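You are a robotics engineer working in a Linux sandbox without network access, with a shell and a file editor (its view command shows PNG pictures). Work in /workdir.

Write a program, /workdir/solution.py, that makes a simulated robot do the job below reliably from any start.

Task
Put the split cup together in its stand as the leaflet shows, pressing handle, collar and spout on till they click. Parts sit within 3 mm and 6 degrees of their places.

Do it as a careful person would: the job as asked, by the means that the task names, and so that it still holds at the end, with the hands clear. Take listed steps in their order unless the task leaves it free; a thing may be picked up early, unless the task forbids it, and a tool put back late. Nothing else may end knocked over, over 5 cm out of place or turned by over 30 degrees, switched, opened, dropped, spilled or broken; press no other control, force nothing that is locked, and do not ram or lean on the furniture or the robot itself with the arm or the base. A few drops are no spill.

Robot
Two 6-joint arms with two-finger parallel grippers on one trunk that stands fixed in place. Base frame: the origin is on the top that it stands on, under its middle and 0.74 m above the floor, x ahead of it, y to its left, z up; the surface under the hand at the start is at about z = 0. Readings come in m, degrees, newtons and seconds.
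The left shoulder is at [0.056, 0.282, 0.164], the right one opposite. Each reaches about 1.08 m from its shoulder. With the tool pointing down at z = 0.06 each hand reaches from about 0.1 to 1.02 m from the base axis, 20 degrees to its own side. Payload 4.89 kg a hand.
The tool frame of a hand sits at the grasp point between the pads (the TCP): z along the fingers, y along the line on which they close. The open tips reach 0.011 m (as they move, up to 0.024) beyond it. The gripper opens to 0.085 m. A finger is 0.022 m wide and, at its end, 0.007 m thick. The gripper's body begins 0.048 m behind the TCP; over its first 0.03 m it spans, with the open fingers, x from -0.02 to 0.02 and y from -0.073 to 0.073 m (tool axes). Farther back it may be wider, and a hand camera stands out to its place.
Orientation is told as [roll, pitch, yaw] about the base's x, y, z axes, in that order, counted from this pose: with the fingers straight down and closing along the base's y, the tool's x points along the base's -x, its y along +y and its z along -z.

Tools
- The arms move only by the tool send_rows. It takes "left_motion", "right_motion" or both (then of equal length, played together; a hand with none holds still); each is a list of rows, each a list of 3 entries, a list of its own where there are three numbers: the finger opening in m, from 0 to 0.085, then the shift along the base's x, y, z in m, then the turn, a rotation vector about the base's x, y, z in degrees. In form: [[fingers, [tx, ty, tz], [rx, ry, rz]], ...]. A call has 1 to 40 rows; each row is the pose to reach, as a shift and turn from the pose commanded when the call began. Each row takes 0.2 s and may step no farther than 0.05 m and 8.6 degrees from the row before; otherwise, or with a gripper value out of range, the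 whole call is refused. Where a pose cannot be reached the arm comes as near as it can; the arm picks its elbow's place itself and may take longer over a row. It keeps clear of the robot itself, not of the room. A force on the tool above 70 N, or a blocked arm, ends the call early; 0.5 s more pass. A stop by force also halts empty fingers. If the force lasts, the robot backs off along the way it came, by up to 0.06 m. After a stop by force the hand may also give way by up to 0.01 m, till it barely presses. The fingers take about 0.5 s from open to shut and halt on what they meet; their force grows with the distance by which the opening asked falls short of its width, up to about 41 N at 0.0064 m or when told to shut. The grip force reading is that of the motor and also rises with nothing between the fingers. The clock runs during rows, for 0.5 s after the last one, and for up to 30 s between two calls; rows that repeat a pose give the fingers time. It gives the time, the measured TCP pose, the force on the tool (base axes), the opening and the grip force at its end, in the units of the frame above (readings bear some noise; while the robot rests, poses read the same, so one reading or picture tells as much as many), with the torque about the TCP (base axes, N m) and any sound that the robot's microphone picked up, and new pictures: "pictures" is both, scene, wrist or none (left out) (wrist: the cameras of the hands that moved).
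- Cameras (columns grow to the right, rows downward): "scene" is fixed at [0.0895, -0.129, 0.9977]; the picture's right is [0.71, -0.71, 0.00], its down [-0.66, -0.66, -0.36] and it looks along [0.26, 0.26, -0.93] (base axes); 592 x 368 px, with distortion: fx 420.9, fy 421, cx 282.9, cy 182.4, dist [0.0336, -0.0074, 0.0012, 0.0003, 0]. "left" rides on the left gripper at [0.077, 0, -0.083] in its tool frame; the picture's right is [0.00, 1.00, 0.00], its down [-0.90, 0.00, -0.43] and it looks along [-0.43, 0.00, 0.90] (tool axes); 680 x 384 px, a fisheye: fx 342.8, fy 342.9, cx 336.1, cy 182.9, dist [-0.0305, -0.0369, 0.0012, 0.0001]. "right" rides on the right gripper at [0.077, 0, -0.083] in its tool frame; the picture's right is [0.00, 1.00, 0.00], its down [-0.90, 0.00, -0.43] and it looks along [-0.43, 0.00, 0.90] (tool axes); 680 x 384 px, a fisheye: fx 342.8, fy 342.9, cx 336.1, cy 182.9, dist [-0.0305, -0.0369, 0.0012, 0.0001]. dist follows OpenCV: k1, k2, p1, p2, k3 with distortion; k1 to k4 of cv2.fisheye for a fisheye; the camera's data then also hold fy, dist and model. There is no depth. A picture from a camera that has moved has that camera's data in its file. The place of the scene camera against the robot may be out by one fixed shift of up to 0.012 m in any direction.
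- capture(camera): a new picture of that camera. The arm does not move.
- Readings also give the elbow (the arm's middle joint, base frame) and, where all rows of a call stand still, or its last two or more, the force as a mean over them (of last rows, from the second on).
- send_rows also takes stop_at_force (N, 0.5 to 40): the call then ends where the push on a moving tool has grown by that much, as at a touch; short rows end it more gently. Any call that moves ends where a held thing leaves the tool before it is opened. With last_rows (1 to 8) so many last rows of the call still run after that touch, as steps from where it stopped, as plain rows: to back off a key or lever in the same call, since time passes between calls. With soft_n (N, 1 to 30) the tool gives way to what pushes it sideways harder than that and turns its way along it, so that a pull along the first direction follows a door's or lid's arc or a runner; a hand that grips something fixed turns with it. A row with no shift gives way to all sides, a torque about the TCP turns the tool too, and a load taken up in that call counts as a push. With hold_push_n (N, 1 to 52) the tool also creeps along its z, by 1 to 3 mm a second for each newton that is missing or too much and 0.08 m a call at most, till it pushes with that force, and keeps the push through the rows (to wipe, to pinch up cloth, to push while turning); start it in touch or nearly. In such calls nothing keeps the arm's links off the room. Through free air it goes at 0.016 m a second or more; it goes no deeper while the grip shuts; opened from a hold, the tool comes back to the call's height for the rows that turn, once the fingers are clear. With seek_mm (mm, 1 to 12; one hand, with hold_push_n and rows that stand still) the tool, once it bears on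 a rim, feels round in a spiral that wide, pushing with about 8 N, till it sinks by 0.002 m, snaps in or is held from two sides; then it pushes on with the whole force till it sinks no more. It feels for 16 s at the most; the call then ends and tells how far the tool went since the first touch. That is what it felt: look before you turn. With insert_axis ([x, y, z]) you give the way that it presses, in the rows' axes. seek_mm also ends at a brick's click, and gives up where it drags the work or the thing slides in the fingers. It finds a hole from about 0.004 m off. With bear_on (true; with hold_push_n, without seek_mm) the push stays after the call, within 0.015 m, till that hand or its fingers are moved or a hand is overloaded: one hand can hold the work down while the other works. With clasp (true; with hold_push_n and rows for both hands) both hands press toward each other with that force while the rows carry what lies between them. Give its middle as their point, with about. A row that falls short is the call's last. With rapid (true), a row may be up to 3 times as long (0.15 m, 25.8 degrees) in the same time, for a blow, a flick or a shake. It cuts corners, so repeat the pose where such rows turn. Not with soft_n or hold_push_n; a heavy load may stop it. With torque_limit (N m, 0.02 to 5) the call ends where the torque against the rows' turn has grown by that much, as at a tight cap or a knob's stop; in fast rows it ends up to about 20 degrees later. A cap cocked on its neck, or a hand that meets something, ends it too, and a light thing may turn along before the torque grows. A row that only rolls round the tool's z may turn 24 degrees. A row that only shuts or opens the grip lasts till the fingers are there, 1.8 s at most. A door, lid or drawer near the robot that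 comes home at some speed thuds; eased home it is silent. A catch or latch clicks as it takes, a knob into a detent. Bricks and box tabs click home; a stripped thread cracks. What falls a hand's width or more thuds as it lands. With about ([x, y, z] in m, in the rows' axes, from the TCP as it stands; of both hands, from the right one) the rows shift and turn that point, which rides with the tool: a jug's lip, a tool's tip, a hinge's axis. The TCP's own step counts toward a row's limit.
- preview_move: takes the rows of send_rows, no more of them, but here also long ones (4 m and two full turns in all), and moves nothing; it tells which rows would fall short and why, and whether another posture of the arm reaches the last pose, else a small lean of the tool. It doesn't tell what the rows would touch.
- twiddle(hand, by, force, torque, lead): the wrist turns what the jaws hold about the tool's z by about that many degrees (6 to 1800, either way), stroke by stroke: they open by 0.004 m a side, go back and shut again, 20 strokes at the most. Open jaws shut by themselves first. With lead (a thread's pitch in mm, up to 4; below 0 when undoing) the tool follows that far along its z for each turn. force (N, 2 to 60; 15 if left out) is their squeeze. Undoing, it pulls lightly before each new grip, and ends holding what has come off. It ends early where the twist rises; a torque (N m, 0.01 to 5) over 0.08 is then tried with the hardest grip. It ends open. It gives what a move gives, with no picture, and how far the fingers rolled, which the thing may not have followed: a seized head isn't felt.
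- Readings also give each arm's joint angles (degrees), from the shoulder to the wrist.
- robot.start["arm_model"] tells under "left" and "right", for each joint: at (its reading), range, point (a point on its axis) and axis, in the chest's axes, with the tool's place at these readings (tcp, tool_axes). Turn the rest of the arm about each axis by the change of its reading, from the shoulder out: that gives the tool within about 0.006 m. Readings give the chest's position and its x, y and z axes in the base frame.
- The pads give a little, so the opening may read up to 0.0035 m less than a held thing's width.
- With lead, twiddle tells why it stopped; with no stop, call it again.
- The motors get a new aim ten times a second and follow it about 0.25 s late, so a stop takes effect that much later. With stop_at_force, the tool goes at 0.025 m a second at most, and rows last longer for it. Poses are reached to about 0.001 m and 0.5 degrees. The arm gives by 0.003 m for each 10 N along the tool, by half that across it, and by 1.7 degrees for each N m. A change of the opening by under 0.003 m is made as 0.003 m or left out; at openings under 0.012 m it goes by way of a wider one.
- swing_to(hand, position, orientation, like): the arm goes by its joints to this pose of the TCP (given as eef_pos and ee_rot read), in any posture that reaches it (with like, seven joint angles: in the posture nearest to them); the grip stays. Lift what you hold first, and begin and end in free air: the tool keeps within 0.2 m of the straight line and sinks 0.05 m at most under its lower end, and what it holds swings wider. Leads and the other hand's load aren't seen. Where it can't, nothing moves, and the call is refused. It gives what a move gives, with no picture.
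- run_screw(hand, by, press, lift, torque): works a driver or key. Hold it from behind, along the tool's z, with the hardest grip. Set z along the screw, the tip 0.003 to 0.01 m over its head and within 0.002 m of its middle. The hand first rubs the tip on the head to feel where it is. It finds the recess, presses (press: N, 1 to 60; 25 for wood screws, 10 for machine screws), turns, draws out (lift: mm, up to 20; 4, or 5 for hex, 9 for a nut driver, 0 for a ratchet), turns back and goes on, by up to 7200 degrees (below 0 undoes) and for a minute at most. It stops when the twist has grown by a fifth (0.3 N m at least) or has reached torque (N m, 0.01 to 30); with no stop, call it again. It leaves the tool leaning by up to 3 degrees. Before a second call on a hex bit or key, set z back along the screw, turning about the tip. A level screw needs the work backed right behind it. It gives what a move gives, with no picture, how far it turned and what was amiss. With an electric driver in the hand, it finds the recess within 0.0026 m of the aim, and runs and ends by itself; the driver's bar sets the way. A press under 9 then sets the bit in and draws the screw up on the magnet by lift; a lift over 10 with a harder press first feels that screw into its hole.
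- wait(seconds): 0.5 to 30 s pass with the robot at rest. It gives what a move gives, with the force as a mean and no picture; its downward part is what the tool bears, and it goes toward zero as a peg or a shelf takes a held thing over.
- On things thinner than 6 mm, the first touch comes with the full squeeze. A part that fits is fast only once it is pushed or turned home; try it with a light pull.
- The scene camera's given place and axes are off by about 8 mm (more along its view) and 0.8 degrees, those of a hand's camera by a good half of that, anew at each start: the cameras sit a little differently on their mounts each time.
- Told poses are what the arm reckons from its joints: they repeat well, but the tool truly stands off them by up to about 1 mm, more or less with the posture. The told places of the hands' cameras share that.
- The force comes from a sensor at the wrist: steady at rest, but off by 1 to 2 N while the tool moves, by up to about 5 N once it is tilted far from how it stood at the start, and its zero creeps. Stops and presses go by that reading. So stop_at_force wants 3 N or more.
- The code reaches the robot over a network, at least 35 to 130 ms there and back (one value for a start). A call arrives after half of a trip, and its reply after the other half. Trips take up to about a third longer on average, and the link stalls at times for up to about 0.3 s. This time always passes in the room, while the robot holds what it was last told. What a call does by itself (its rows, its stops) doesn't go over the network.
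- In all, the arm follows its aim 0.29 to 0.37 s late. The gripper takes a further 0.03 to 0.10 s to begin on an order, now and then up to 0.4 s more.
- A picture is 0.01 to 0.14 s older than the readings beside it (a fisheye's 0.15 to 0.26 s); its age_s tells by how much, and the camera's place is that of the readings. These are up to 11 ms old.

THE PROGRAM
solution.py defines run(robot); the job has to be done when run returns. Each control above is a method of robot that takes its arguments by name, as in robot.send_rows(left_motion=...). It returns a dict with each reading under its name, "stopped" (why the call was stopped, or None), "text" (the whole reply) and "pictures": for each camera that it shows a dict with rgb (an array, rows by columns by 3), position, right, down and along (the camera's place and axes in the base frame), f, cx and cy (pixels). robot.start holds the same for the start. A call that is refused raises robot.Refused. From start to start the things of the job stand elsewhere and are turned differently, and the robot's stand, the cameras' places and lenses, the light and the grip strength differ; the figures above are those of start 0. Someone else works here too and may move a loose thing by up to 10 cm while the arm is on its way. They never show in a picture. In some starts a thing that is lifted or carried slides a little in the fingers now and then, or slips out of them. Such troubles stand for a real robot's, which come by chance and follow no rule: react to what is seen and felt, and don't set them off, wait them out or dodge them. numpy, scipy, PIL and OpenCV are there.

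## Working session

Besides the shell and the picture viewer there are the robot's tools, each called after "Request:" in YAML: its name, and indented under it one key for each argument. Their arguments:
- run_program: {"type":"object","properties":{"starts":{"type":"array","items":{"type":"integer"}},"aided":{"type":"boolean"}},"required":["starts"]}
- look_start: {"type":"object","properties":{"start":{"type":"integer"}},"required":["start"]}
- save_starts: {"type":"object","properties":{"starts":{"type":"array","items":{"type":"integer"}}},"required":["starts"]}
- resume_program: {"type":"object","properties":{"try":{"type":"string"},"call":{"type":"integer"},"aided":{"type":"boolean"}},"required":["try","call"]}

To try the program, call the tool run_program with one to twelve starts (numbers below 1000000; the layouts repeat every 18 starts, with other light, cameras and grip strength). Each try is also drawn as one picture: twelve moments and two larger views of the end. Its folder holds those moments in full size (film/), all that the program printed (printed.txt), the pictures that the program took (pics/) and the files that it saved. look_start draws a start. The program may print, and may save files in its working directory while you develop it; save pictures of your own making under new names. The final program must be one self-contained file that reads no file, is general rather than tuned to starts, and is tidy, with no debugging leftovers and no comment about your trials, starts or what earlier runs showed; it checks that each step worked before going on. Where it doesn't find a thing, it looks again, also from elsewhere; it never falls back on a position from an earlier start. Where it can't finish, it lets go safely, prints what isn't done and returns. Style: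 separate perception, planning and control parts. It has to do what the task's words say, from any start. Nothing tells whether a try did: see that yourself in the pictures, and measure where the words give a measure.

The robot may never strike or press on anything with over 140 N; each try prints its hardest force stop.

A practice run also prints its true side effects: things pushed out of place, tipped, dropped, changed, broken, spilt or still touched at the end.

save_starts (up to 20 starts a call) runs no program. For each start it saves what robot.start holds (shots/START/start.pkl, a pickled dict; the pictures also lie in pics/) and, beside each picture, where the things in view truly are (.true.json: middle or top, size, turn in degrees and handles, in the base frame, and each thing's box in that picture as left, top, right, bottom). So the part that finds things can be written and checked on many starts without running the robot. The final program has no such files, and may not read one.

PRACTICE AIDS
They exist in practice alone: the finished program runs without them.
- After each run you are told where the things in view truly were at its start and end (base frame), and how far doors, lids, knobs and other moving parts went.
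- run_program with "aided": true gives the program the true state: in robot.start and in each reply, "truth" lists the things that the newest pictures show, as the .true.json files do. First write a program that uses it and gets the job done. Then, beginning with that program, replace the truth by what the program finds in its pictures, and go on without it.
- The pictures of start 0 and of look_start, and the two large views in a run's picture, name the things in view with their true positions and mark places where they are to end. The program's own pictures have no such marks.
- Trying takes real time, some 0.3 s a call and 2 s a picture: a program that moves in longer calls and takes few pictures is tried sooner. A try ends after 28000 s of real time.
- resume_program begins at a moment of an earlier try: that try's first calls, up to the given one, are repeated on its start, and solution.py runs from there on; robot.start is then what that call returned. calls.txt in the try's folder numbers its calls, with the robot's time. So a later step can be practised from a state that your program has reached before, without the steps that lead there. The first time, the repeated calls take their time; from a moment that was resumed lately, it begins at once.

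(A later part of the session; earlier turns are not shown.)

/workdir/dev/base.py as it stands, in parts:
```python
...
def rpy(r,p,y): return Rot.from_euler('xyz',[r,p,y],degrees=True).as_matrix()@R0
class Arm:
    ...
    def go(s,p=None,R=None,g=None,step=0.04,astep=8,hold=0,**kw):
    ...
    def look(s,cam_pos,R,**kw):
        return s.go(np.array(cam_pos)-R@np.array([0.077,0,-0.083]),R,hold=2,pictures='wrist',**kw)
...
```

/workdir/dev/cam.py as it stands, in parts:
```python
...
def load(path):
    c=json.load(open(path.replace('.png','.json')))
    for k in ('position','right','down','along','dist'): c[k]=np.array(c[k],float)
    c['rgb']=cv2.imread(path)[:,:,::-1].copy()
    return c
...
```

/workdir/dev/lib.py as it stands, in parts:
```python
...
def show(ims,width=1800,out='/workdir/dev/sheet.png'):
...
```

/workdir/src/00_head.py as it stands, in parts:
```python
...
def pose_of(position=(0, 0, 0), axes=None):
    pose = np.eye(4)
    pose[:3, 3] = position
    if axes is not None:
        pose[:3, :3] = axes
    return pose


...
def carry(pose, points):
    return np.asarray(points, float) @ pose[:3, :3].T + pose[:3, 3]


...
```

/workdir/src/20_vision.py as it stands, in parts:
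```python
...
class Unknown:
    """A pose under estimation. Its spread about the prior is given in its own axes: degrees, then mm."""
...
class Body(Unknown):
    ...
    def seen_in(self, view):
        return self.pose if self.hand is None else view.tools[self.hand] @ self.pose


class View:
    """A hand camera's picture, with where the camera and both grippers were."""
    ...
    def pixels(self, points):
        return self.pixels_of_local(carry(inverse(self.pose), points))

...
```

```bash
cd /workdir; cat src/20_vision.py; cat dev/lib.py; cat dev/base.py; cat solution.py
```

```text
# ======================================================================================
# Perception, part 1: pictures, and fitting the parts' edges to them
# ======================================================================================

def ramp(value, low, high):
    return np.clip((value - low) / (high - low), 0, 1)


def likeness(rgb, colour):
    """How well white-balanced pixels match a colour of the kit, from 0 to 1."""
    r, g, b = np.moveaxis(np.log(np.maximum(rgb, 0) + 6), -1, 0)
    red, blue = r - g, b - g
    if colour == "teal":
        return ramp(-red, 0.10, 0.28) * ramp(blue, -0.40, -0.22) * ramp(-blue, -0.36, -0.24)
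    if colour == "pink":
        return ramp(red, 0.25, 0.45) * ramp(blue, -0.12, 0.05)
    if colour == "lime":
        return ramp(-red, -0.16, -0.07) * ramp(-blue, 0.45, 0.70)
    if colour == "orange":
        return ramp(red, 0.42, 0.58) * ramp(-blue, 0.12, 0.30)
    neutral = ramp(blue - red, -0.36, -0.20) * ramp(red, -0.30, -0.16)
    if colour == "white":
        return neutral * ramp(g, np.log(45), np.log(75))
    return neutral * ramp(-g, -np.log(190), -np.log(150))


class Unknown:
    """A pose under estimation. Its spread about the prior is given in its own axes: degrees, then mm."""

    def __init__(self, pose=None, spread=None):
        self.pose = np.eye(4) if pose is None else pose.copy()
        self.expect(spread)

    def expect(self, spread):
        """Takes the present pose as the prior; no spread fixes it."""
        self.prior = self.pose.copy()
        self.spread = None if spread is None else np.asarray(spread, float) * np.repeat([DEG, MM], 3)
        self.doubt = self.spread
        return self


class Body(Unknown):
    """A shape in the base frame or, while a hand holds it, in that hand's tool frame."""

    def __init__(self, kind, pose, spread=None, hand=None, shape=None):
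        super().__init__(pose, spread)
        self.kind, self.hand, self.shape = kind, hand, shape or SHAPES[kind]
        self.support = self.evidence = 0.0

    def seen_in(self, view):
        return self.pose if self.hand is None else view.tools[self.hand] @ self.pose


class View:
    """A hand camera's picture, with where the camera and both grippers were."""

    def __init__(self, picture, side, mount, tools, gaps):
        self.side, self.mount, self.tools = side, mount, tools
        self.sway = Unknown()
        u, _, vt = np.linalg.svd(np.column_stack([picture[k] for k in ("right", "down", "along")]))
        self.told = pose_of(picture["position"], u @ vt)
        self.focal = np.array([picture["f"], picture["fy"]])
        self.centre = np.array([picture["cx"], picture["cy"]])
        self.dist = np.asarray(picture["dist"], float)
        self.raw = np.asarray(picture["rgb"], np.float32)
        self.rgb = self.raw
        self.lit = cv2.erode((cv2.blur(self.raw.max(2), (5, 5)) > 6).astype(np.uint8), np.ones((7, 7), np.uint8),
                             borderValue=0)
        self.grippers = [Body("gripper", np.eye(4), hand=s, shape=gripper_shape(gaps[s])) for s in tools]

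    @property
    def pose(self):
        return self.told @ self.mount.pose @ self.sway.pose

    @property
    def eye(self):
        return self.pose[:3, 3]

    def pixels_of_local(self, points):
        off = np.maximum(np.hypot(points[..., 0], points[..., 1]), 1e-9)
        theta = np.minimum(np.arctan2(off, points[..., 2]), 1.25)
        bent = theta * np.polyval(np.r_[self.dist[::-1], 1], theta ** 2)
        return self.centre + self.focal * points[..., :2] * (bent / off)[..., None]

    def pixels(self, points):
        return self.pixels_of_local(carry(inverse(self.pose), points))

    def rays(self, pixels):
        flat = (np.asarray(pixels, float) - self.centre) / self.focal
        bent = np.maximum(np.linalg.norm(flat, axis=-1), 1e-9)
        table = np.linspace(0, 1.25, 400)
        theta = np.interp(bent, table * np.polyval(np.r_[self.dist[::-1], 1], table ** 2), table)
        local = np.concatenate([flat * (np.sin(theta) / bent)[..., None], np.cos(theta)[..., None]], -1)
        return local @ self.pose[:3, :3].T

    def on_level(self, pixels, height):
        rays = self.rays(pixels)
        return self.eye + rays * ((height - self.eye[2]) / np.minimum(rays[..., 2], -1e-3))[..., None]

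    def sample(self, image, pixels, smooth=cv2.INTER_LINEAR):
        """The image's values at an array of pixels with two leading axes."""
        pixels = pixels.astype(np.float32)
        return cv2.remap(image, pixels[..., 0], pixels[..., 1], smooth)

    def cast(self, rays, bodies):
        """Depth, normal, colour and body index of what the rays meet first."""
        depth, normal = np.full(len(rays), 9.0), np.zeros((len(rays), 3))
        colour, owner = np.full(len(rays), "", "U6"), np.full(len(rays), -1)
        eye = self.eye
        for index, body in enumerate(bodies):
            pose = body.seen_in(self)
            local_eye, local_rays = carry(inverse(pose), eye), rays @ pose[:3, :3]
            for solid in body.shape.solids:
                d, n = solid.cast(local_eye, local_rays)
                first = d < depth
                depth[first], normal[first] = d[first], n[first] @ pose[:3, :3].T
                colour[first], owner[first] = solid.colour, index
        return depth, normal, colour, owner


@dataclass
class Edges:
    """Edge points of a body that show in a view, and where the picture has them."""
    view: View
    body: Body
    index: np.ndarray
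    pixels: np.ndarray
    across: np.ndarray
    colours: np.ndarray
    brighter: np.ndarray
    found: np.ndarray = None
    weight: np.ndarray = None

    def local(self):
        return carry(inverse(self.view.pose) @ self.body.seen_in(self.view), self.body.shape.points[self.index])

    def misfit(self):
        return np.sum((self.view.pixels_of_local(self.local()) - self.found) * self.across, 1)


def visible_edges(view, body, bodies):
    """Keeps the edge points that nothing hides and whose two sides differ in colour, slope or depth."""
    pose, eye = body.seen_in(view), view.eye
    index = body.shape.edges_from(carry(inverse(pose), eye))
    points, tangents = carry(pose, body.shape.points[index]), body.shape.tangents[index] @ pose[:3, :3].T
    pixels = view.pixels(points)
    sideways = np.cross(tangents, unit(points - eye))
    keep = (view.sample(view.lit, pixels[None], cv2.INTER_NEAREST)[0] > 0) & (np.linalg.norm(sideways, axis=1) > 0.15)
    index, points, tangents, pixels, sideways = (a[keep] for a in (index, points, tangents, pixels, unit(sideways)))
    if not len(index):
        return None
    distance = np.linalg.norm(points - eye, axis=1)
    step = sideways * (distance * 0.8 / view.focal[0])[:, None]
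    scene = [body] + [b for b in bodies if b is not body]
    depth, normal, colour, owner = (a.reshape(2, len(points), *a.shape[1:]) for a in
                                    view.cast(unit(np.vstack([points - step, points + step]) - eye), scene))
    hands = view.cast(unit(np.vstack([points - 3 * step, points + 3 * step]) - eye), view.grippers)[0].reshape(2, -1)
    unhidden = view.cast(unit(points - eye), scene)[0] > distance - 1.2 * MM
    level = np.abs(depth - distance) < 5 * MM
    differs = (colour[0] != colour[1]) | (np.sum(normal[0] * normal[1], 1) < 0.75) | ~level.all(0)
    keep = (unhidden & differs & ((owner == 0) & level).any(0) & (depth > distance - 5 * MM).all(0)
            & (hands > distance + 10 * MM).all(0))
    if not keep.any():
        return None
    along = unit(view.pixels(points + tangents * 0.1 * MM) - pixels)
    across = along[:, ::-1] * [1, -1]
    across *= np.sign(np.sum(across * (view.pixels(points + step) - pixels), 1))[:, None]
    brighter = np.where(colour[0] == colour[1], normal[1, :, 2] - normal[0, :, 2], 0)
    return Edges(view, body, index[keep], pixels[keep], across[keep], colour[:, keep], brighter[keep])


def search_edges(edges, reach):
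    """Looks across each edge point for the step in the picture that suits the colours on its two sides."""
    steps = np.arange(-reach - 3, reach + 3.1, 0.5)
    line = edges.pixels[:, None] + steps[:, None] * edges.across[:, None]
    along = (edges.across[:, ::-1] * [1, -1])[:, None]
    profile = np.mean([edges.view.sample(edges.view.rgb, line + k * along, cv2.INTER_CUBIC) for k in (-1, 0, 1)], 0)
    change = profile[:, 8:-4] - profile[:, 4:-8]
    before, after, steps = profile[:, 2:-10], profile[:, 10:-2], steps[6:-6]
    size = np.linalg.norm(change, axis=2)
    contrast = size / (np.linalg.norm(before + after, axis=2) / 2 + 40)
    suits = np.ones_like(size)
    for colour in set(edges.colours.ravel()) - {""}:
        match = likeness(np.stack([before, after]), colour)
        has = (edges.colours == colour)[..., None]
        plain = colour in ("white", "grey")
        suits *= np.where(has, 0.1 + 0.9 * match, 1).prod(0)
        suits *= np.where(has[::-1] & ~has, 1 - (0.4 if plain else 0.8) * match, 1).prod(0)
    suits *= np.where(change.sum(2) * edges.brighter[:, None] < -0.5 * size, 0.3, 1)
    peak = np.zeros_like(size, bool)
    peak[:, 1:-1] = (size[:, 1:-1] >= size[:, :-2]) & (size[:, 1:-1] > size[:, 2:])
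    quality = peak * suits * contrast / (contrast + 0.12) * ramp(contrast, 0.02, 0.06)
    best = np.clip((quality * np.exp(-0.5 * (steps / reach) ** 2)).argmax(1), 1, len(steps) - 2)
    row = np.arange(len(best))
    low, top, high = size[row, best - 1], size[row, best], size[row, best + 1]
    offset = steps[best] + 0.25 * np.clip((high - low) / np.maximum(2 * top - low - high, 1e-6), -1, 1)
    edges.found = edges.pixels + offset[:, None] * edges.across
    edges.weight = quality[row, best]
    return edges


def adjust(traces, unknowns, tolerance):
    """One robust Gauss-Newton step on all unknown poses."""
    place = {id(u): slice(6 * k, 6 * k + 6) for k, u in enumerate(unknowns)}
    stiffness = np.concatenate([u.spread ** -2 for u in unknowns])
    normal = np.diag(stiffness)
    pull = -stiffness * np.concatenate([pose_twist(inverse(u.prior) @ u.pose) for u in unknowns])
    for edges in traces:
        view, body, local, misfit = edges.view, edges.body, edges.local(), edges.misfit()
        pixels = view.pixels_of_local(local)
        slope = np.column_stack([np.sum((view.pixels_of_local(local + axis * 1e-6) - pixels) * edges.across, 1) / 1e-6
                                 for axis in (X, Y, Z)])
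        body_slope = slope @ (inverse(view.pose) @ body.seen_in(view))[:3, :3]
        by_camera = -np.hstack([np.cross(local, slope), slope])
        by_body = np.hstack([np.cross(body.shape.points[edges.index], body_slope), body_slope])
        jacobian = np.zeros((len(local), len(pull)))
        for unknown, block in ((body, by_body), (view.mount, by_camera), (view.sway, by_camera)):
            if id(unknown) in place:
                jacobian[:, place[id(unknown)]] = block
        weight = edges.weight / (1 + (misfit / tolerance) ** 2) ** 2 / max(tolerance, 1.0) ** 2
        normal += jacobian.T @ (jacobian * weight[:, None])
        pull -= jacobian.T @ (weight * misfit)
    covariance = np.linalg.inv(normal)
    step = covariance @ pull
    for unknown in unknowns:
        unknown.pose = unknown.pose @ twist_pose(step[place[id(unknown)]])
        unknown.doubt = np.sqrt(np.diag(covariance))[place[id(unknown)]]


COARSE, FINE, SETTLED = (14, 10, 7, 5, 3, 2, 2), (7, 5, 3, 2, 2), (3, 2, 2)


def fit(views, bodies, others=(), reaches=FINE):
    """Fits bodies and cameras, as far as they have a spread, to the pictures. The others only hide things.

    Each body is left with its evidence (edge points confirmed) and support (their share of those expected).
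    """
    candidates = [*bodies, *[v.mount for v in views], *[v.sway for v in views]]
    unknowns = list({id(u): u for u in candidates if u.spread is not None}.values())
    traces = []
    for reach in reaches:
        traces = [visible_edges(view, body, [*bodies, *others]) for view in views for body in bodies]
        traces = [search_edges(edges, reach) for edges in traces if edges is not None]
        for tolerance in (reach, reach / 2, reach / 2.5) if unknowns else ():
            adjust(traces, unknowns, tolerance)
    for body in bodies:
        good = [(e.weight > 0.12) & (np.abs(e.misfit()) < 1.1) for e in traces if e.body is body]
        body.evidence = sum(g.sum() for g in good)
        body.support = body.evidence / max(sum(len(g) for g in good), 1)
    return traces
import glob, json, os, pickle, re
_src=''.join(open(f).read() for f in sorted(glob.glob('/workdir/src/[0-8]*.py')))
exec(compile(_src,'sol','exec'))
np.set_printoptions(precision=4,suppress=True,linewidth=170)
def pic(path):
    c=json.load(open(path.replace('.png','.json'))); c['rgb']=cv2.imread(path)[:,:,::-1].copy(); return c
_a=np.radians(25.5)
CAM=pose_of([0.077,0,-0.083],np.column_stack([[0,1,0],[-np.cos(_a),0,-np.sin(_a)],[-np.sin(_a),0,np.cos(_a)]]))
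def rawview(run,n,mount,side='left',gap=0.085):
    p=pic(glob.glob(f'/workdir/runs/{run:03d}_*/pics/{n:03d}_{side}.png')[0])
    told=pose_of(p['position'],np.column_stack([p[k] for k in('right','down','along')]))
    v=View(p,side,mount,{side:told@inverse(CAM)},{side:gap}); v.name=f'{run}/{n}'; return v
def overlay(view,traces,scale=3,pad=25,crop=True,gain=1.0,extra=()):
    im=np.clip(view.raw[:,:,::-1]*gain,0,255).astype(np.uint8); im=cv2.resize(im,None,fx=scale,fy=scale,interpolation=cv2.INTER_CUBIC); P=[]
    def dot(p,c): cv2.circle(im,tuple(np.round((p+0.5)*scale-0.5).astype(int).tolist()),1,c,-1)
    for e in traces:
        if e.view is not view: continue
        px=view.pixels_of_local(e.local()); m=e.misfit(); P.append(px)
        for p,mm,w in zip(px,m,e.weight): dot(p,(0,255,0) if abs(mm)<0.6 and w>0.12 else (0,220,255) if abs(mm)<1.1 and w>0.12 else (0,0,255))
    for pts in extra:
        for p in view.pixels(pts): dot(p,(255,0,255))
    if crop and P:
        P=np.vstack(P); a=np.maximum((P.min(0)-pad)*scale,0).astype(int); b=((P.max(0)+pad)*scale).astype(int); im=im[a[1]:b[1],a[0]:b[0]].copy()
    cv2.putText(im,getattr(view,'name',''),(3,14),0,0.5,(255,255,0),1)
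    return im
def show(ims,width=1800,out='/workdir/dev/sheet.png'):
    rows=[[]]
    for i in ims:
        if rows[-1] and sum(j.shape[1]+3 for j in rows[-1])+i.shape[1]>width: rows.append([])
        rows[-1].append(i)
    R=[]
    for r in rows:
        H=max(i.shape[0] for i in r); R.append(np.hstack([cv2.copyMakeBorder(i,0,H-i.shape[0]+3,0,3,cv2.BORDER_CONSTANT) for i in r]))
    W=max(r.shape[1] for r in R); cv2.imwrite(out,np.vstack([cv2.copyMakeBorder(r,0,0,0,W-r.shape[1],cv2.BORDER_CONSTANT) for r in R]))
def fmt(p):
    return f"[{p[0,3]*1e3:.2f} {p[1,3]*1e3:.2f} {p[2,3]*1e3:.2f}] rpy {np.round(Rotation.from_matrix(p[:3,:3]).as_euler('xyz',degrees=True),2)}"
def fit_dims(make,dims,views,body,bodies,others=(),rounds=3,sig=2.0):
    """make(dims dict)->Shape. Joint fit of dims and free poses by finite differences."""
    from scipy.optimize import least_squares
    keys=list(dims); d0=np.array([dims[k] for k in keys],float); d=d0.copy()
    for it in range(rounds):
        body.shape=make(dict(zip(keys,d)))
        tr=fit(views,bodies,others,FINE if it==0 else SETTLED)
        if it==0: tr=fit(views,bodies,others,(4,))
        base=body.shape; J=[]
        mine=[e for e in tr if e.body is body]
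        r0=np.concatenate([e.misfit() for e in mine]); w=np.concatenate([e.weight for e in mine])
        for k in range(len(keys)):
            dd=d.copy(); dd[k]+=1e-4; s=make(dict(zip(keys,dd)))
            if s.points.shape!=base.points.shape or np.abs(s.points-base.points).max()>1e-5:
                dd[k]-=2e-4; s=make(dict(zip(keys,dd)))
            body.shape=s; J.append((np.concatenate([e.misfit() for e in mine])-r0)/(dd[k]-d[k]))
        body.shape=base; p0=body.pose.copy()
        for k in range(6):
            t=np.zeros(6); t[k]=1e-6; body.pose=p0@twist_pose(t); J.append((np.concatenate([e.misfit() for e in mine])-r0)/1e-6)
        body.pose=p0; J=np.array(J).T
        st=np.r_[np.full(len(keys),sig**-2),body.spread**-2]; off=np.r_[d-d0,pose_twist(inverse(body.prior)@body.pose)]; x=np.zeros(J.shape[1])
        for tol in (2,1.2,0.8,0.8):
            ww=w/(1+((r0+J@x)/tol)**2)**2; N=J.T@(J*ww[:,None])+np.diag(st); x=np.linalg.solve(N,-J.T@(ww*r0)-st*off)
        d=d+x[:len(keys)]; body.pose=p0@twist_pose(x[len(keys):])
    body.shape=make(dict(zip(keys,d))); tr=fit(views,bodies,others,(2,2)); sd=np.sqrt(np.diag(np.linalg.inv(N)))
    print(body.kind,fmt(body.pose),'support %.2f'%body.support); print('  ',', '.join(f'{k}={v:.2f}({s:.2f})' for k,v,s in zip(keys,d,sd)))
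    return tr
import numpy as np, pickle, cv2, json
from scipy.spatial.transform import Rotation as Rot
R0=np.diag([-1.,1.,-1.])
def rpy(r,p,y): return Rot.from_euler('xyz',[r,p,y],degrees=True).as_matrix()@R0
class Arm:
    def __init__(s,robot,side):
        s.r=robot; s.side=side; s.last=robot.start
        s.p=np.array(robot.start[side+'_eef_pos'],float); s.R=rpy(*robot.start[side+'_ee_rot']); s.g=robot.start[side+'_finger_gap']
        s.g=min(s.g,0.085)
    def meas(s):
        return np.array(s.last[s.side+'_eef_pos']), rpy(*s.last[s.side+'_ee_rot'])
    def go(s,p=None,R=None,g=None,step=0.04,astep=8,hold=0,**kw):
        p=s.p if p is None else np.array(p,float); R=s.R if R is None else R; g=s.g if g is None else g
        rv=Rot.from_matrix(R@s.R.T).as_rotvec(degrees=True); d=p-s.p
        n=int(max(1,np.ceil(np.linalg.norm(d)/step),np.ceil(np.linalg.norm(rv)/astep)))
        rows=[[float(g),list(map(float,d*k/n)),list(map(float,rv*k/n))] for k in range(1,n+1)]
        rows+= [rows[-1]]*hold
        s.last=s.r.send_rows(**{s.side+'_motion':rows},**kw)
        s.p,s.R,s.g=p,R,g
        if s.last['stopped']:
            print('STOP',s.last['stopped']); s.p,s.R=s.meas()
        elif np.linalg.norm(s.meas()[0]-p)>0.004 or Rot.from_matrix(s.meas()[1]@R.T).magnitude()>0.04:
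            print('OFF',p,{k:v for k,v in s.last.items() if k not in('pictures','truth')}['text']); s.p,s.R=s.meas()
        return s.last
    def look(s,cam_pos,R,**kw):
        return s.go(np.array(cam_pos)-R@np.array([0.077,0,-0.083]),R,hold=2,pictures='wrist',**kw)
    def view(s,target,dist,yaw,tilt,off=0.0):
        """camera axis tilted by tilt from the vertical, towards heading yaw"""
        R=rpy(0,-(tilt-25.5),yaw)
        a=R@np.array([-0.43,0,0.903]); d=R@np.array([-0.903,0,-0.43])
        return s.look(np.array(target)-a*dist+d*off,R)

    def preview(s,poses):
        rows=[[0.05,list(map(float,np.array(p)-s.p)),list(map(float,Rot.from_matrix(R@s.R.T).as_rotvec(degrees=True)))] for p,R in poses]
        return s.r.preview_move(**{s.side+'_motion':rows})
import numpy as np, pickle, cv2, json
from scipy.spatial.transform import Rotation as Rot
R0=np.diag([-1.,1.,-1.])
def rpy(r,p,y): return Rot.from_euler('xyz',[r,p,y],degrees=True).as_matrix()@R0
class Arm:
    def __init__(s,robot,side):
        s.r=robot; s.side=side; s.last=robot.start
        s.p=np.array(robot.start[side+'_eef_pos'],float); s.R=rpy(*robot.start[side+'_ee_rot']); s.g=robot.start[side+'_finger_gap']
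        s.g=min(s.g,0.085)
    def meas(s):
        return np.array(s.last[s.side+'_eef_pos']), rpy(*s.last[s.side+'_ee_rot'])
    def go(s,p=None,R=None,g=None,step=0.04,astep=8,hold=0,**kw):
        p=s.p if p is None else np.array(p,float); R=s.R if R is None else R; g=s.g if g is None else g
        rv=Rot.from_matrix(R@s.R.T).as_rotvec(degrees=True); d=p-s.p
        n=int(max(1,np.ceil(np.linalg.norm(d)/step),np.ceil(np.linalg.norm(rv)/astep)))
        rows=[[float(g),list(map(float,d*k/n)),list(map(float,rv*k/n))] for k in range(1,n+1)]
        rows+= [rows[-1]]*hold
        s.last=s.r.send_rows(**{s.side+'_motion':rows},**kw)
        s.p,s.R,s.g=p,R,g
        if s.last['stopped']:
            print('STOP',s.last['stopped']); s.p,s.R=s.meas()
        elif np.linalg.norm(s.meas()[0]-p)>0.004 or Rot.from_matrix(s.meas()[1]@R.T).magnitude()>0.04:
            print('OFF',p,{k:v for k,v in s.last.items() if k not in('pictures','truth')}['text']); s.p,s.R=s.meas()
        return s.last
    def look(s,cam_pos,R,**kw):
        return s.go(np.array(cam_pos)-R@np.array([0.077,0,-0.083]),R,hold=2,pictures='wrist',**kw)
    def view(s,target,dist,yaw,tilt,off=0.0):
        """camera axis tilted by tilt from the vertical, towards heading yaw"""
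        R=rpy(0,-(tilt-25.5),yaw)
        a=R@np.array([-0.43,0,0.903]); d=R@np.array([-0.903,0,-0.43])
        return s.look(np.array(target)-a*dist+d*off,R)

    def preview(s,poses):
        rows=[[0.05,list(map(float,np.array(p)-s.p)),list(map(float,Rot.from_matrix(R@s.R.T).as_rotvec(degrees=True)))] for p,R in poses]
        return s.r.preview_move(**{s.side+'_motion':rows})
def run(robot):
    log=[]
    L=Arm(robot,'left'); Rr=Arm(robot,'right')
    T={t['name']:t for t in robot.start['truth']}
    d=np.array(T['cup spout']['centre']); st=np.array([d[0]-0.105,d[1]-0.31,0.023])
    def keep(r,name):
        log.append((name,{k:v for k,v in r.items()}))
    keep(robot.start,'start')
    keep(L.look([0.33,0.24,0.43],rpy(0,25.5,0)),'over1')
    keep(L.view(T['split cup']['centre'],0.26,0,-15),'cup')
    keep(L.view(T['cup handle']['centre'],0.28,-20,-25),'handle')
    keep(L.view(st,0.24,0,0),'stand')
    keep(L.view(st+[0.12,0,0],0.22,0,15),'lid')
    L.go([0.45,0.27,0.25],rpy(0,0,0),pictures='none')
    keep(Rr.look([0.33,-0.17,0.40],rpy(0,25.5,0)),'over2')
    keep(Rr.view(st+[0.02,-0.2,0.03],0.22,0,20),'div')
    r=robot.capture(camera='right'); print(r['text'],list(r))
    pickle.dump(log,open('log.pkl','wb'))
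```

View /workdir/start0/pics/000_scene.png

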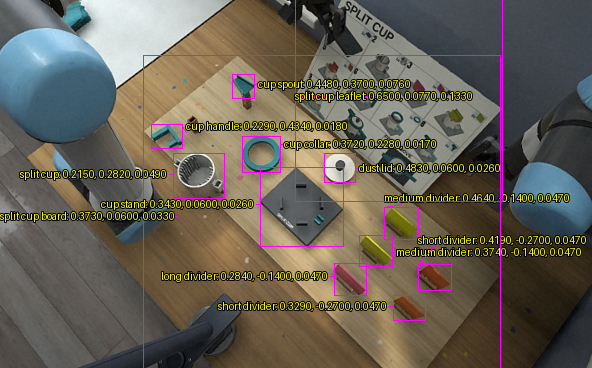

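```bash
cd /workdir; cat > /tmp/a.py <<'E'
import pickle,json,numpy as np
L=pickle.load(open('runs/005_start19/log.pkl','rb'))
s=L[0][1]
for k,v in s.items():
    if k in('pictures','text'): continue
    print(k, json.dumps(v,default=str)[:2500])
print({k:(v if k!='rgb' else v.shape) for k,v in s['pictures']['left'].items()})
print(L[1][1]['text'])
E
python3 /tmp/a.py; cat dev/d4.py | head -60; ls runs/005_start19 runs/002_start0/pics | head -60
```

```text
stopped null
time_s 0.0
left_eef_pos [0.5713, 0.2568, 0.3003]
left_ee_rot [-0.1, 0.0, 0.0]
left_ft_force [0.0, 0.0, 0.0]
left_ft_torque [0.0, 0.0, 0.0]
left_finger_gap 0.0852
left_grasp_force 0.1
left_joint angles [3.2, 4.1, 0.0, 92.6, 96.6, 89.9, 3.2]
left_elbow [0.0902, 0.4109, 0.588]
right_eef_pos [0.5432, -0.141, 0.2499]
right_ee_rot [0.0, 0.0, 0.0]
right_ft_force [0.0, 0.0, 0.0]
right_ft_torque [0.0, 0.0, 0.0]
right_finger_gap 0.0852
right_grasp_force 0.1
right_joint angles [16.1, 8.2, 0.0, 95.5, 103.7, 90.0, 16.1]
right_elbow [0.117, -0.396, 0.585]
chest position [-0.0, 0.0, 0.164]
chest axes [[1.0, 0.0, 0.0], [0.0, 1.0, 0.0], [0.0, 0.0, 1.0]]
truth [{"name": "split cup", "centre": [0.223, 0.222, 0.049], "size": [0.128, 0.087, 0.08], "yaw": -158.0, "tilt": 0, "foot_top_z": [0.009, 0.089]}, {"name": "long divider", "centre": [0.284, -0.14, 0.047], "size": [0.078, 0.003, 0.075], "yaw": -90.0, "tilt": 2, "foot_top_z": [0.009, 0.084]}, {"name": "medium divider", "centre": [0.374, -0.14, 0.047], "size": [0.073, 0.003, 0.075], "yaw": -90.0, "tilt": 2, "foot_top_z": [0.009, 0.084]}, {"name": "medium divider", "centre": [0.464, -0.14, 0.047], "size": [0.073, 0.003, 0.075], "yaw": -90.0, "tilt": 2, "foot_top_z": [0.009, 0.084]}, {"name": "short divider", "centre": [0.329, -0.27, 0.047], "size": [0.056, 0.003, 0.075], "yaw":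 -90.0, "tilt": 2, "foot_top_z": [0.009, 0.084]}, {"name": "short divider", "centre": [0.419, -0.27, 0.047], "size": [0.056, 0.003, 0.075], "yaw": -90.0, "tilt": 2, "foot_top_z": [0.009, 0.084]}, {"name": "dust lid", "centre": [0.483, 0.06, 0.026], "size": [0.078, 0.078, 0.032], "yaw": -90.0, "tilt": 0, "foot_top_z": [0.01, 0.042]}, {"name": "cup handle", "centre": [0.22, 0.344, 0.018], "size": [0.063, 0.018, 0.056], "yaw": -79.0, "tilt": 90, "foot_top_z": [0.009, 0.027]}, {"name": "cup collar", "centre": [0.405, 0.262, 0.017], "size": [0.096, 0.096, 0.016], "yaw": -29.0, "tilt": 0, "foot_top_z": [0.009, 0.025]}, {"name": "cup spout", "centre": [0.448, 0.37, 0.076], "size": [0.048, 0.038, 0.07], "yaw": -90.0, "tilt": 0, "foot_top_z": [0.041, 0.111]}, {"name": "split cup leaflet", "centre": [0.652, 0.06, 0.133], "size": [0.42, 0.193, 0.265], "yaw": -90.0, "tilt": 0, "foot_top_z": [0.0, 0.265]}, {"name": "split cup board", "centre": [0.373, 0.06, 0.033], "size": [0.88, 0.34, 0.065], "yaw": -90.0, "tilt": 0, "foot_top_z": [0.0, 0.065]}, {"name": "cup stand", "centre": [0.343, 0.06, 0.026], "size": [0.16, 0.13, 0.034], "yaw": -90.0, "tilt": 0, "foot_top_z": [0.009, 0.043]}]
arm_model {"left": {"at": [3.17, 4.1, 0.0, 92.57, 96.64, 89.87, 3.17], "range": [[-170.0, 170.0], [-95.0, 112.0], [0.0, 0.0], [2.0, 164.0], [-66.0, 273.0], [-170.0, 170.0], [-175.0, 175.0]], "point": [[0.06, 0.42, 0.0], [0.0524, 0.2822, 0.0], [0.0524, 0.2822, 0.0], [0.0899, 0.4113, 0.4239], [0.4787, 0.3898, 0.3785], [0.4716, 0.263, 0.3785], [0.5714, 0.2572, 0.2784]], "axis": [[0.0, 0.0, -1.0], [0.0554, 0.9985, 0.0], [0.0, 0.0, 0.0], [0.0554, 0.9985, 0.0], [-0.0554, -0.9985, 0.0], [0.9985, -0.0554, -0.0004], [0.0005, 0.0022, 1.0]], "slides": [false, false, false, false, false, false, false], "tcp": [0.5714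, 0.2569, 0.1364], "tool_axes": [[-1.0, 0.0001, 0.0005], [0.0001, 1.0, -0.0022], [-0.0005, -0.0022, -1.0]]}, "right": {"at": [16.13, 8.23, 0.0, 95.45, 103.72, 90.01, 16.13], "range": [[-170.0, 170.0], [-95.0, 112.0], [0.0, 0.0], [2.0, 164.0], [-66.0, 273.0], [-170.0, 170.0], [-175.0, 175.0]], "point": [[0.06, -0.42, 0.0], [0.0217, -0.2874, 0.0], [0.0217, -0.2874, 0.0], [0.1165, -0.3964, 0.4207], [0.4824, -0.2905, 0.3279], [0.4471, -0.1685, 0.3279], [0.5432, -0.1408, 0.228]], "axis": [[0.0, 0.0, 1.0], [-0.2778, 0.9606, 0.0], [0.0, 0.0, 0.0], [-0.2778, 0.9606, 0.0], [0.2778, -0.9606, 0.0], [-0.9606, -0.2778, -0.0005], [0.0006, 0.0, -1.0]], "slides": [false, false, false, false, false, false, false], "tcp": [0.5433, -0.1408, 0.0859], "tool_axes": [[-1.0, -0.0001, -0.0006], [-0.0001, 1.0, 0.0], [0.0006, 0.0, -1.0]]}}
{'position': array([0.495 , 0.2579, 0.3832]), 'right': array([ 1.6e-03,  1.0e+00, -6.0e-04]), 'down': array([ 0.9031, -0.0011,  0.4294]), 'along': array([ 0.4294, -0.0012, -0.9031]), 'f': 342.8, 'cx': 336.1, 'cy': 182.9, 'fy': 342.9, 'dist': array([-0.0305, -0.0369,  0.0012,  0.0001]), 'model': 'fisheye', 'age_s': 0.206, 'rgb': (384, 680, 3)}
time_s: 2.3
left_eef_pos: [0.3638, 0.2401, 0.322]
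left_ee_rot: [-0.1, 25.3, 0.0]
left_ft_force: [-0.9, -1.8, -1.0]
left_mean force: [-1.63, -1.78, -0.98]
left_ft_torque: [0.24, -0.02, -0.12]
left_finger_gap: 0.0852
left_grasp_force: 0.0
left_joint angles: [6.3, -7.8, 0.0, 98.1, 65.1, 87.3, 5.7]
left_elbow: [0.0018, 0.4189, 0.585]
right_eef_pos: [0.5431, -0.1409, 0.2499]
right_ee_rot: [0.0, 0.0, 0.0]
right_ft_force: [0.1, 0.1, -0.1]
right_mean force: [0.01, 0.01, -0.09]
right_ft_torque: [-0.01, 0.02, 0.0]
right_finger_gap: 0.0852
right_grasp_force: 0.0
right_joint angles: [16.1, 8.2, 0.0, 95.5, 103.7, 90.0, 16.1]
right_elbow: [0.117, -0.396, 0.585]
left joints allow a turn about the tool's z of: [180.0, -170.0]
chest position: [-0.0, 0.0, 0.164]
chest axes: [[1.0, 0.0, 0.0], [0.0, 1.0, 0.0], [0.0, 0.0, 1.0]]
exec(open('/workdir/dev/lib.py').read())
for d in sorted(glob.glob('runs/005_*'))[:6:2]+['runs/005_start25']:
    log=dict(pickle.load(open(d+'/log.pkl','rb')))
    for k,r in log.items():
        for s,p in r['pictures'].items():
            if s!='left': continue
            T=pose_of(r[s+'_eef_pos'],Rotation.from_euler('xyz',r[s+'_ee_rot'],degrees=True).as_matrix()@np.diag([-1,1,-1]))
            u,_,vt=np.linalg.svd(np.column_stack([p[k] for k in('right','down','along')]))
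            C=pose_of(p['position'],u@vt); N=T@CAM
            print(d[-7:],k.ljust(7),s,((C[:3,3]-N[:3,3])/MM).round(2),(Rotation.from_matrix(C[:3,:3]@N[:3,:3].T).as_rotvec()/DEG).round(2),r[s+'_eef_pos'],r[s+'_ee_rot'],p['age_s'])
print(log['cup']['text'])
runs/002_start0/pics:
000_left.json
000_left.png
000_right.json
000_right.png
000_scene.json
000_scene.png
003_left.json
003_left.png
005_left.json
005_left.png
006_left.json
006_left.png
007_left.json
007_left.png
009_left.json
009_left.png
010_left.json
010_left.png
011_left.json
011_left.png
013_left.json
013_left.png
014_left.json
014_left.png
015_left.json
015_left.png
017_left.json
017_left.png
018_left.json
018_left.png
019_left.json
019_left.png

runs/005_start19:
calls.txt
film
film.png
log.pkl
pics
printed.txt
solution.py
```

```bash
cd /workdir; python3 -c "
import cv2,numpy as np
ims=[cv2.imread(f'dev/leaf{i}.png') for i in range(4)]
print([i.shape for i in ims])
"; cat dev/d3.py | head -70; cat dev/sheet.py
```

```text
[(899, 1150, 3), (500, 2000, 3), (500, 2000, 3), (500, 2000, 3)]
exec(open('/workdir/dev/lib.py').read())
ims=[]
for d in sorted(glob.glob('runs/005_*')):
    log=dict(pickle.load(open(d+'/log.pkl','rb')))
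    im=log['over1']['pictures']['left']['rgb'][:,:,::-1]
    ims.append(cv2.resize(im,None,fx=0.85,fy=0.85,interpolation=cv2.INTER_AREA))
    out=[]
    for k,r in log.items():
        for s,p in r['pictures'].items():
            if s=='scene': continue
            T=pose_of(r[s+'_eef_pos'],Rotation.from_euler('xyz',r[s+'_ee_rot'],degrees=True).as_matrix()@np.diag([-1,1,-1]))
            u,_,vt=np.linalg.svd(np.column_stack([p[k] for k in('right','down','along')]))
            C=inverse(T)@pose_of(p['position'],u@vt); t=pose_twist(inverse(CAM)@C); out.append(np.r_[t[:3]/DEG,t[3:]/MM])
    out=np.array(out); print(d,out.mean(0).round(2),out.std(0).round(2),p['f'],p['dist'],p['rgb'].shape)
show(ims)
import sys,cv2,numpy as np,glob,os
def sheet(files,out,cols=2,scale=1.0,crop=None):
    ims=[]
    for f in files:
        im=cv2.imread(f)
        if crop: im=im[crop[1]:crop[3],crop[0]:crop[2]]
        im=cv2.resize(im,None,fx=scale,fy=scale,interpolation=cv2.INTER_CUBIC if scale>=1 else cv2.INTER_AREA)
        cv2.putText(im,os.path.basename(f)[:-4],(5,18),0,0.55,(0,255,255),1)
        ims.append(im)
    H=max(i.shape[0] for i in ims);W=max(i.shape[1] for i in ims)
    ims=[cv2.copyMakeBorder(i,0,H-i.shape[0],0,W-i.shape[1],cv2.BORDER_CONSTANT) for i in ims]
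    while len(ims)%cols: ims.append(ims[0]*0)
    cv2.imwrite(out,np.vstack([np.hstack(ims[k:k+cols]) for k in range(0,len(ims),cols)]))
if __name__=='__main__':
    d=sys.argv[1]; cols=int(sys.argv[2]); scale=float(sys.argv[3]); crop=None if sys.argv[4]=='-' else list(map(int,sys.argv[4].split(',')))
    fs=[]
    for n in sys.argv[5:]:
        fs+=sorted(glob.glob(f'{d}/pics/{n}*.png'))
    sheet(fs,'dev/sheet.png',cols,scale,crop)
```

View /workdir/dev/leaf0.png

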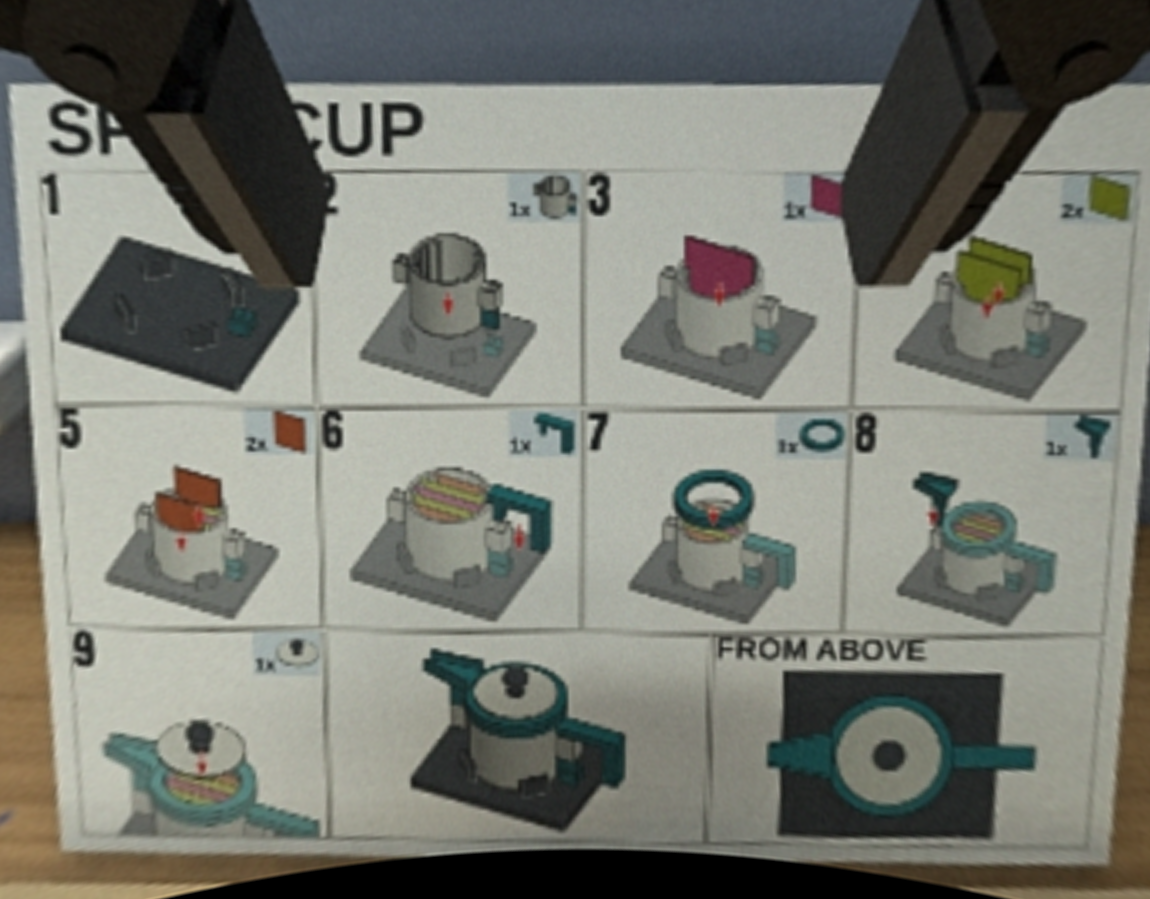

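```bash
cd /workdir; cat dev/base.py > solution.py; cat >> solution.py <<'E'
def run(robot):
    log=[]
    L=Arm(robot,'left'); Rr=Arm(robot,'right')
    def keep(r,name): log.append((name,dict(r)))
    keep(robot.start,'start')
    Rr.go([0.42,-0.06,0.20],rpy(0,0,0),pictures='none')
    # left looks at the right hand from the left
    L.go([0.42,0.30,0.30],rpy(0,0,-90),pictures='none')
    R=rpy(0,-55,-90)
    keep(L.look([0.42,0.27,0.30],R),'a')
    for name,yaw,g in (('b',0,0.0),('c',90,0.0),('d',90,0.04),('e',90,0.085),('f',90,0.016),('g',-90,0.03)):
        Rr.go(None,rpy(0,0,yaw/2),g,pictures='none')
        Rr.go(None,rpy(0,0,yaw),g,hold=3,pictures='none')
        keep(L.go(hold=1,pictures='both'),name)
    print(L.last['text'])
    pickle.dump(log,open('log.pkl','wb'))
E
```

```text
(no output)
```

Request:
run_program:
  starts: [0]
  aided: true

```text
start 0: the program ran to its end; ended at 41 s after 21 calls; force stops 0; side effects: none; picture: runs/006_start0/film.png
truly, at the start (base frame, m): split cup middle [0.215, 0.282, 0.049], turned -74.0 degrees; long divider middle [0.284, -0.14, 0.047], turned -90.0 degrees; medium divider middle [0.374, -0.14, 0.047], turned -90.0 degrees; medium divider middle [0.464, -0.14, 0.047], turned -90.0 degrees; short divider middle [0.329, -0.27, 0.047], turned -90.0 degrees; short divider middle [0.419, -0.27, 0.047], turned -90.0 degrees; dust lid middle [0.483, 0.06, 0.026], turned -90.0 degrees; cup handle middle [0.229, 0.434, 0.018], turned 81.0 degrees; cup collar middle [0.372, 0.228, 0.017], turned 16.0 degrees; cup spout middle [0.448, 0.37, 0.076], turned -90.0 degrees; split cup leaflet middle [0.65, 0.077, 0.133], turned -90.0 degrees; split cup board middle [0.373, 0.06, 0.033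], turned -90.0 degrees; cup stand middle [0.343, 0.06, 0.026], turned -90.0 degrees
truly, at the end (base frame, m): split cup middle [0.215, 0.282, 0.049], turned -74.0 degrees; long divider middle [0.284, -0.14, 0.047], turned -90.0 degrees; medium divider middle [0.374, -0.14, 0.047], turned -90.0 degrees; medium divider middle [0.464, -0.14, 0.047], turned -90.0 degrees; short divider middle [0.329, -0.27, 0.047], turned -90.0 degrees; short divider middle [0.419, -0.27, 0.047], turned -90.0 degrees; dust lid middle [0.483, 0.06, 0.026], turned -90.0 degrees; cup handle middle [0.229, 0.434, 0.018], turned 81.0 degrees; cup collar middle [0.372, 0.228, 0.017], turned 16.0 degrees; cup spout middle [0.448, 0.37, 0.076], turned -90.0 degrees; cup stand middle [0.343, 0.06, 0.026], turned -90.0 degrees; split cup board middle [0.373, 0.06, 0.033], turned -90.0 degrees; split cup leaflet middle [0.65, 0.077, 0.133], turned -90.0 degrees
time_s: 41.4
left_eef_pos: [0.4197, 0.158, 0.315]
left_ee_rot: [-0.3, -55.0, -89.6]
left_ft_force: [0.3, -0.7, -1.3]
left_mean force: [0.21, -0.74, -1.14]
left_ft_torque: [-0.13, 0.05, -0.04]
left_finger_gap: 0.0852
left_grasp_force: 0.0
left_joint angles: [-11.5, -19.1, 0.0, 121.5, 86.5, 36.6, -109.3]
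left_elbow: [-0.075, 0.385, 0.566]
right_eef_pos: [0.4198, -0.0603, 0.1996]
right_ee_rot: [0.0, -0.1, -90.1]
right_ft_force: [-0.2, 0.4, -0.5]
right_mean force: [-0.15, 0.43, -0.37]
right_ft_torque: [-0.05, -0.03, -0.02]
right_finger_gap: 0.0296
right_grasp_force: 0.1
right_joint angles: [29.8, 3.7, 0.0, 108.2, 111.9, 90.1, 119.8]
right_elbow: [0.0801, -0.4, 0.5879]
left joints allow a turn about the tool's z of: [60.0, -280.0]
chest position: [-0.0001, -0.0, 0.164]
chest axes: [[1.0, 0.0, 0.0], [0.0, 1.0, 0.0], [0.0, 0.0, 1.0]]
```

```bash
cd /workdir; cat > dev/d5.py <<'E'
exec(open('/workdir/dev/lib.py').read())
log=dict(pickle.load(open('runs/006_start0/log.pkl','rb')))
def T(r,s): return pose_of(r[s+'_eef_pos'],Rotation.from_euler('xyz',r[s+'_ee_rot'],degrees=True).as_matrix()@np.diag([-1,1,-1]))
mount=Unknown(np.load('dev/mount_left.npy'))
ims=[]
for k in 'acdefg':
    r=log[k]; p=r['pictures']['left']
    v=View(p,'left',mount,{s:T(r,s) for s in('left','right')},{s:r[s+'_finger_gap'] for s in('left','right')})
    im=np.clip(v.raw[:,:,::-1]**0.75*5,0,255).astype(np.uint8); sc=2
    im=cv2.resize(im,None,fx=sc,fy=sc,interpolation=cv2.INTER_CUBIC)
    for g in v.grippers:
        for s in g.shape.solids:
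            px=v.pixels(carry(g.seen_in(v),s.hull.corners))
            cv2.polylines(im,[cv2.convexHull(((px+.5)*sc-.5).round().astype(np.int32))],True,(0,255,0),1)
    ims.append(im[::-1,::-1][0:700,380:980].copy())
show(ims,1830)
E
python3 dev/d5.py
```

```text
Traceback (most recent call last):
  File "/workdir/dev/d5.py", line 13, in <module>
    px=v.pixels(carry(g.seen_in(v),s.hull.corners))
  File "sol", line 349, in pixels
  File "sol", line 336, in pose
ValueError: matmul: Input operand 1 has a mismatch in its core dimension 0, with gufunc signature (n?,k),(k,m?)->(n?,m?) (size 6 is different from 4)
```

View /workdir/dev/sheet.png

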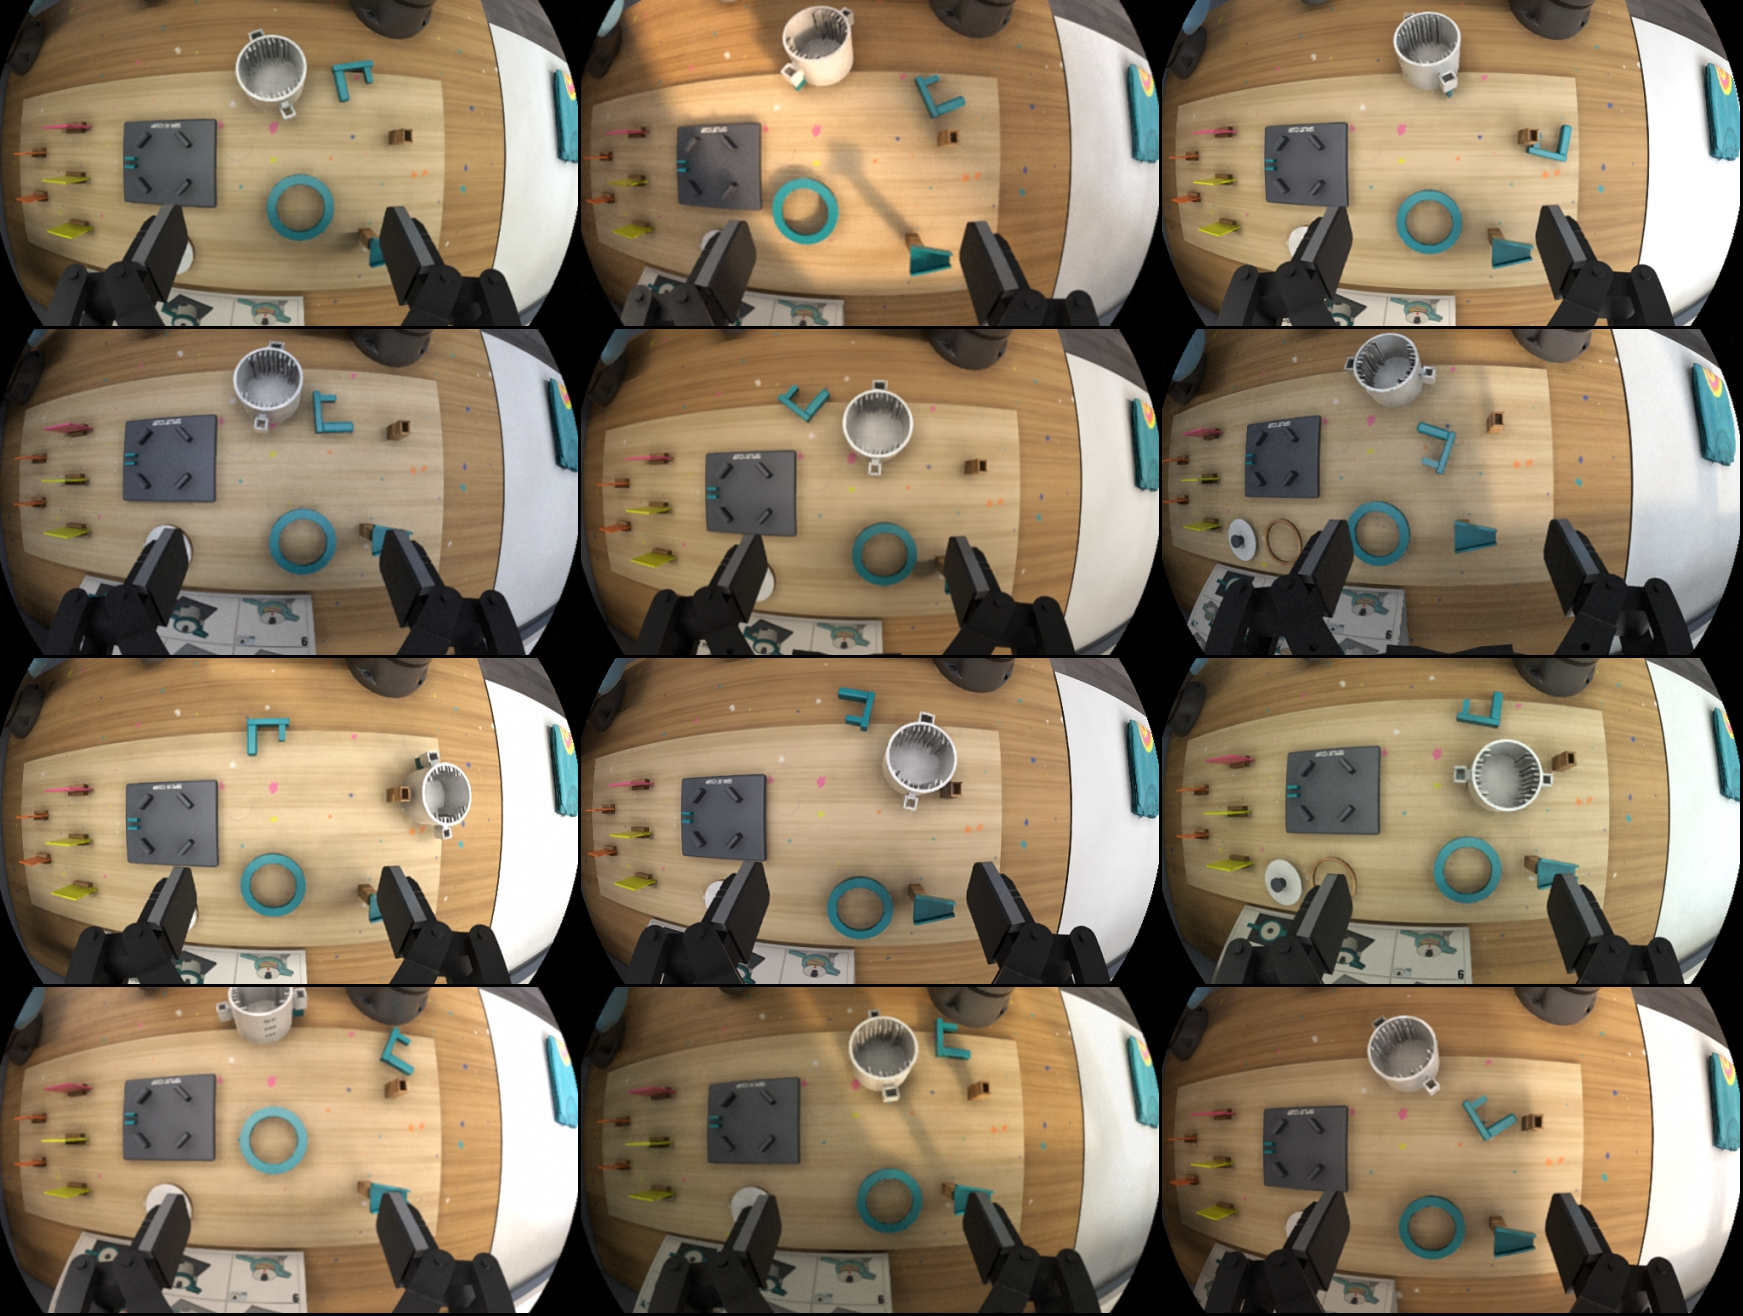

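```bash
cd /workdir; grep -n mount_left -r dev/*.py | head -3; sed -i "s/Unknown(np.load('dev\/mount_left.npy'))/Unknown(twist_pose(np.load('dev\/mount_left.npy')))/" dev/d5.py; python3 dev/d5.py && echo ok
```

```text
dev/d1.py:3:mount=Unknown(twist_pose(np.load('dev/mount_left.npy')))
dev/d2.py:2:mount=Unknown(twist_pose(np.load('dev/mount_left.npy')))
dev/d5.py:4:mount=Unknown(np.load('dev/mount_left.npy'))
ok
```

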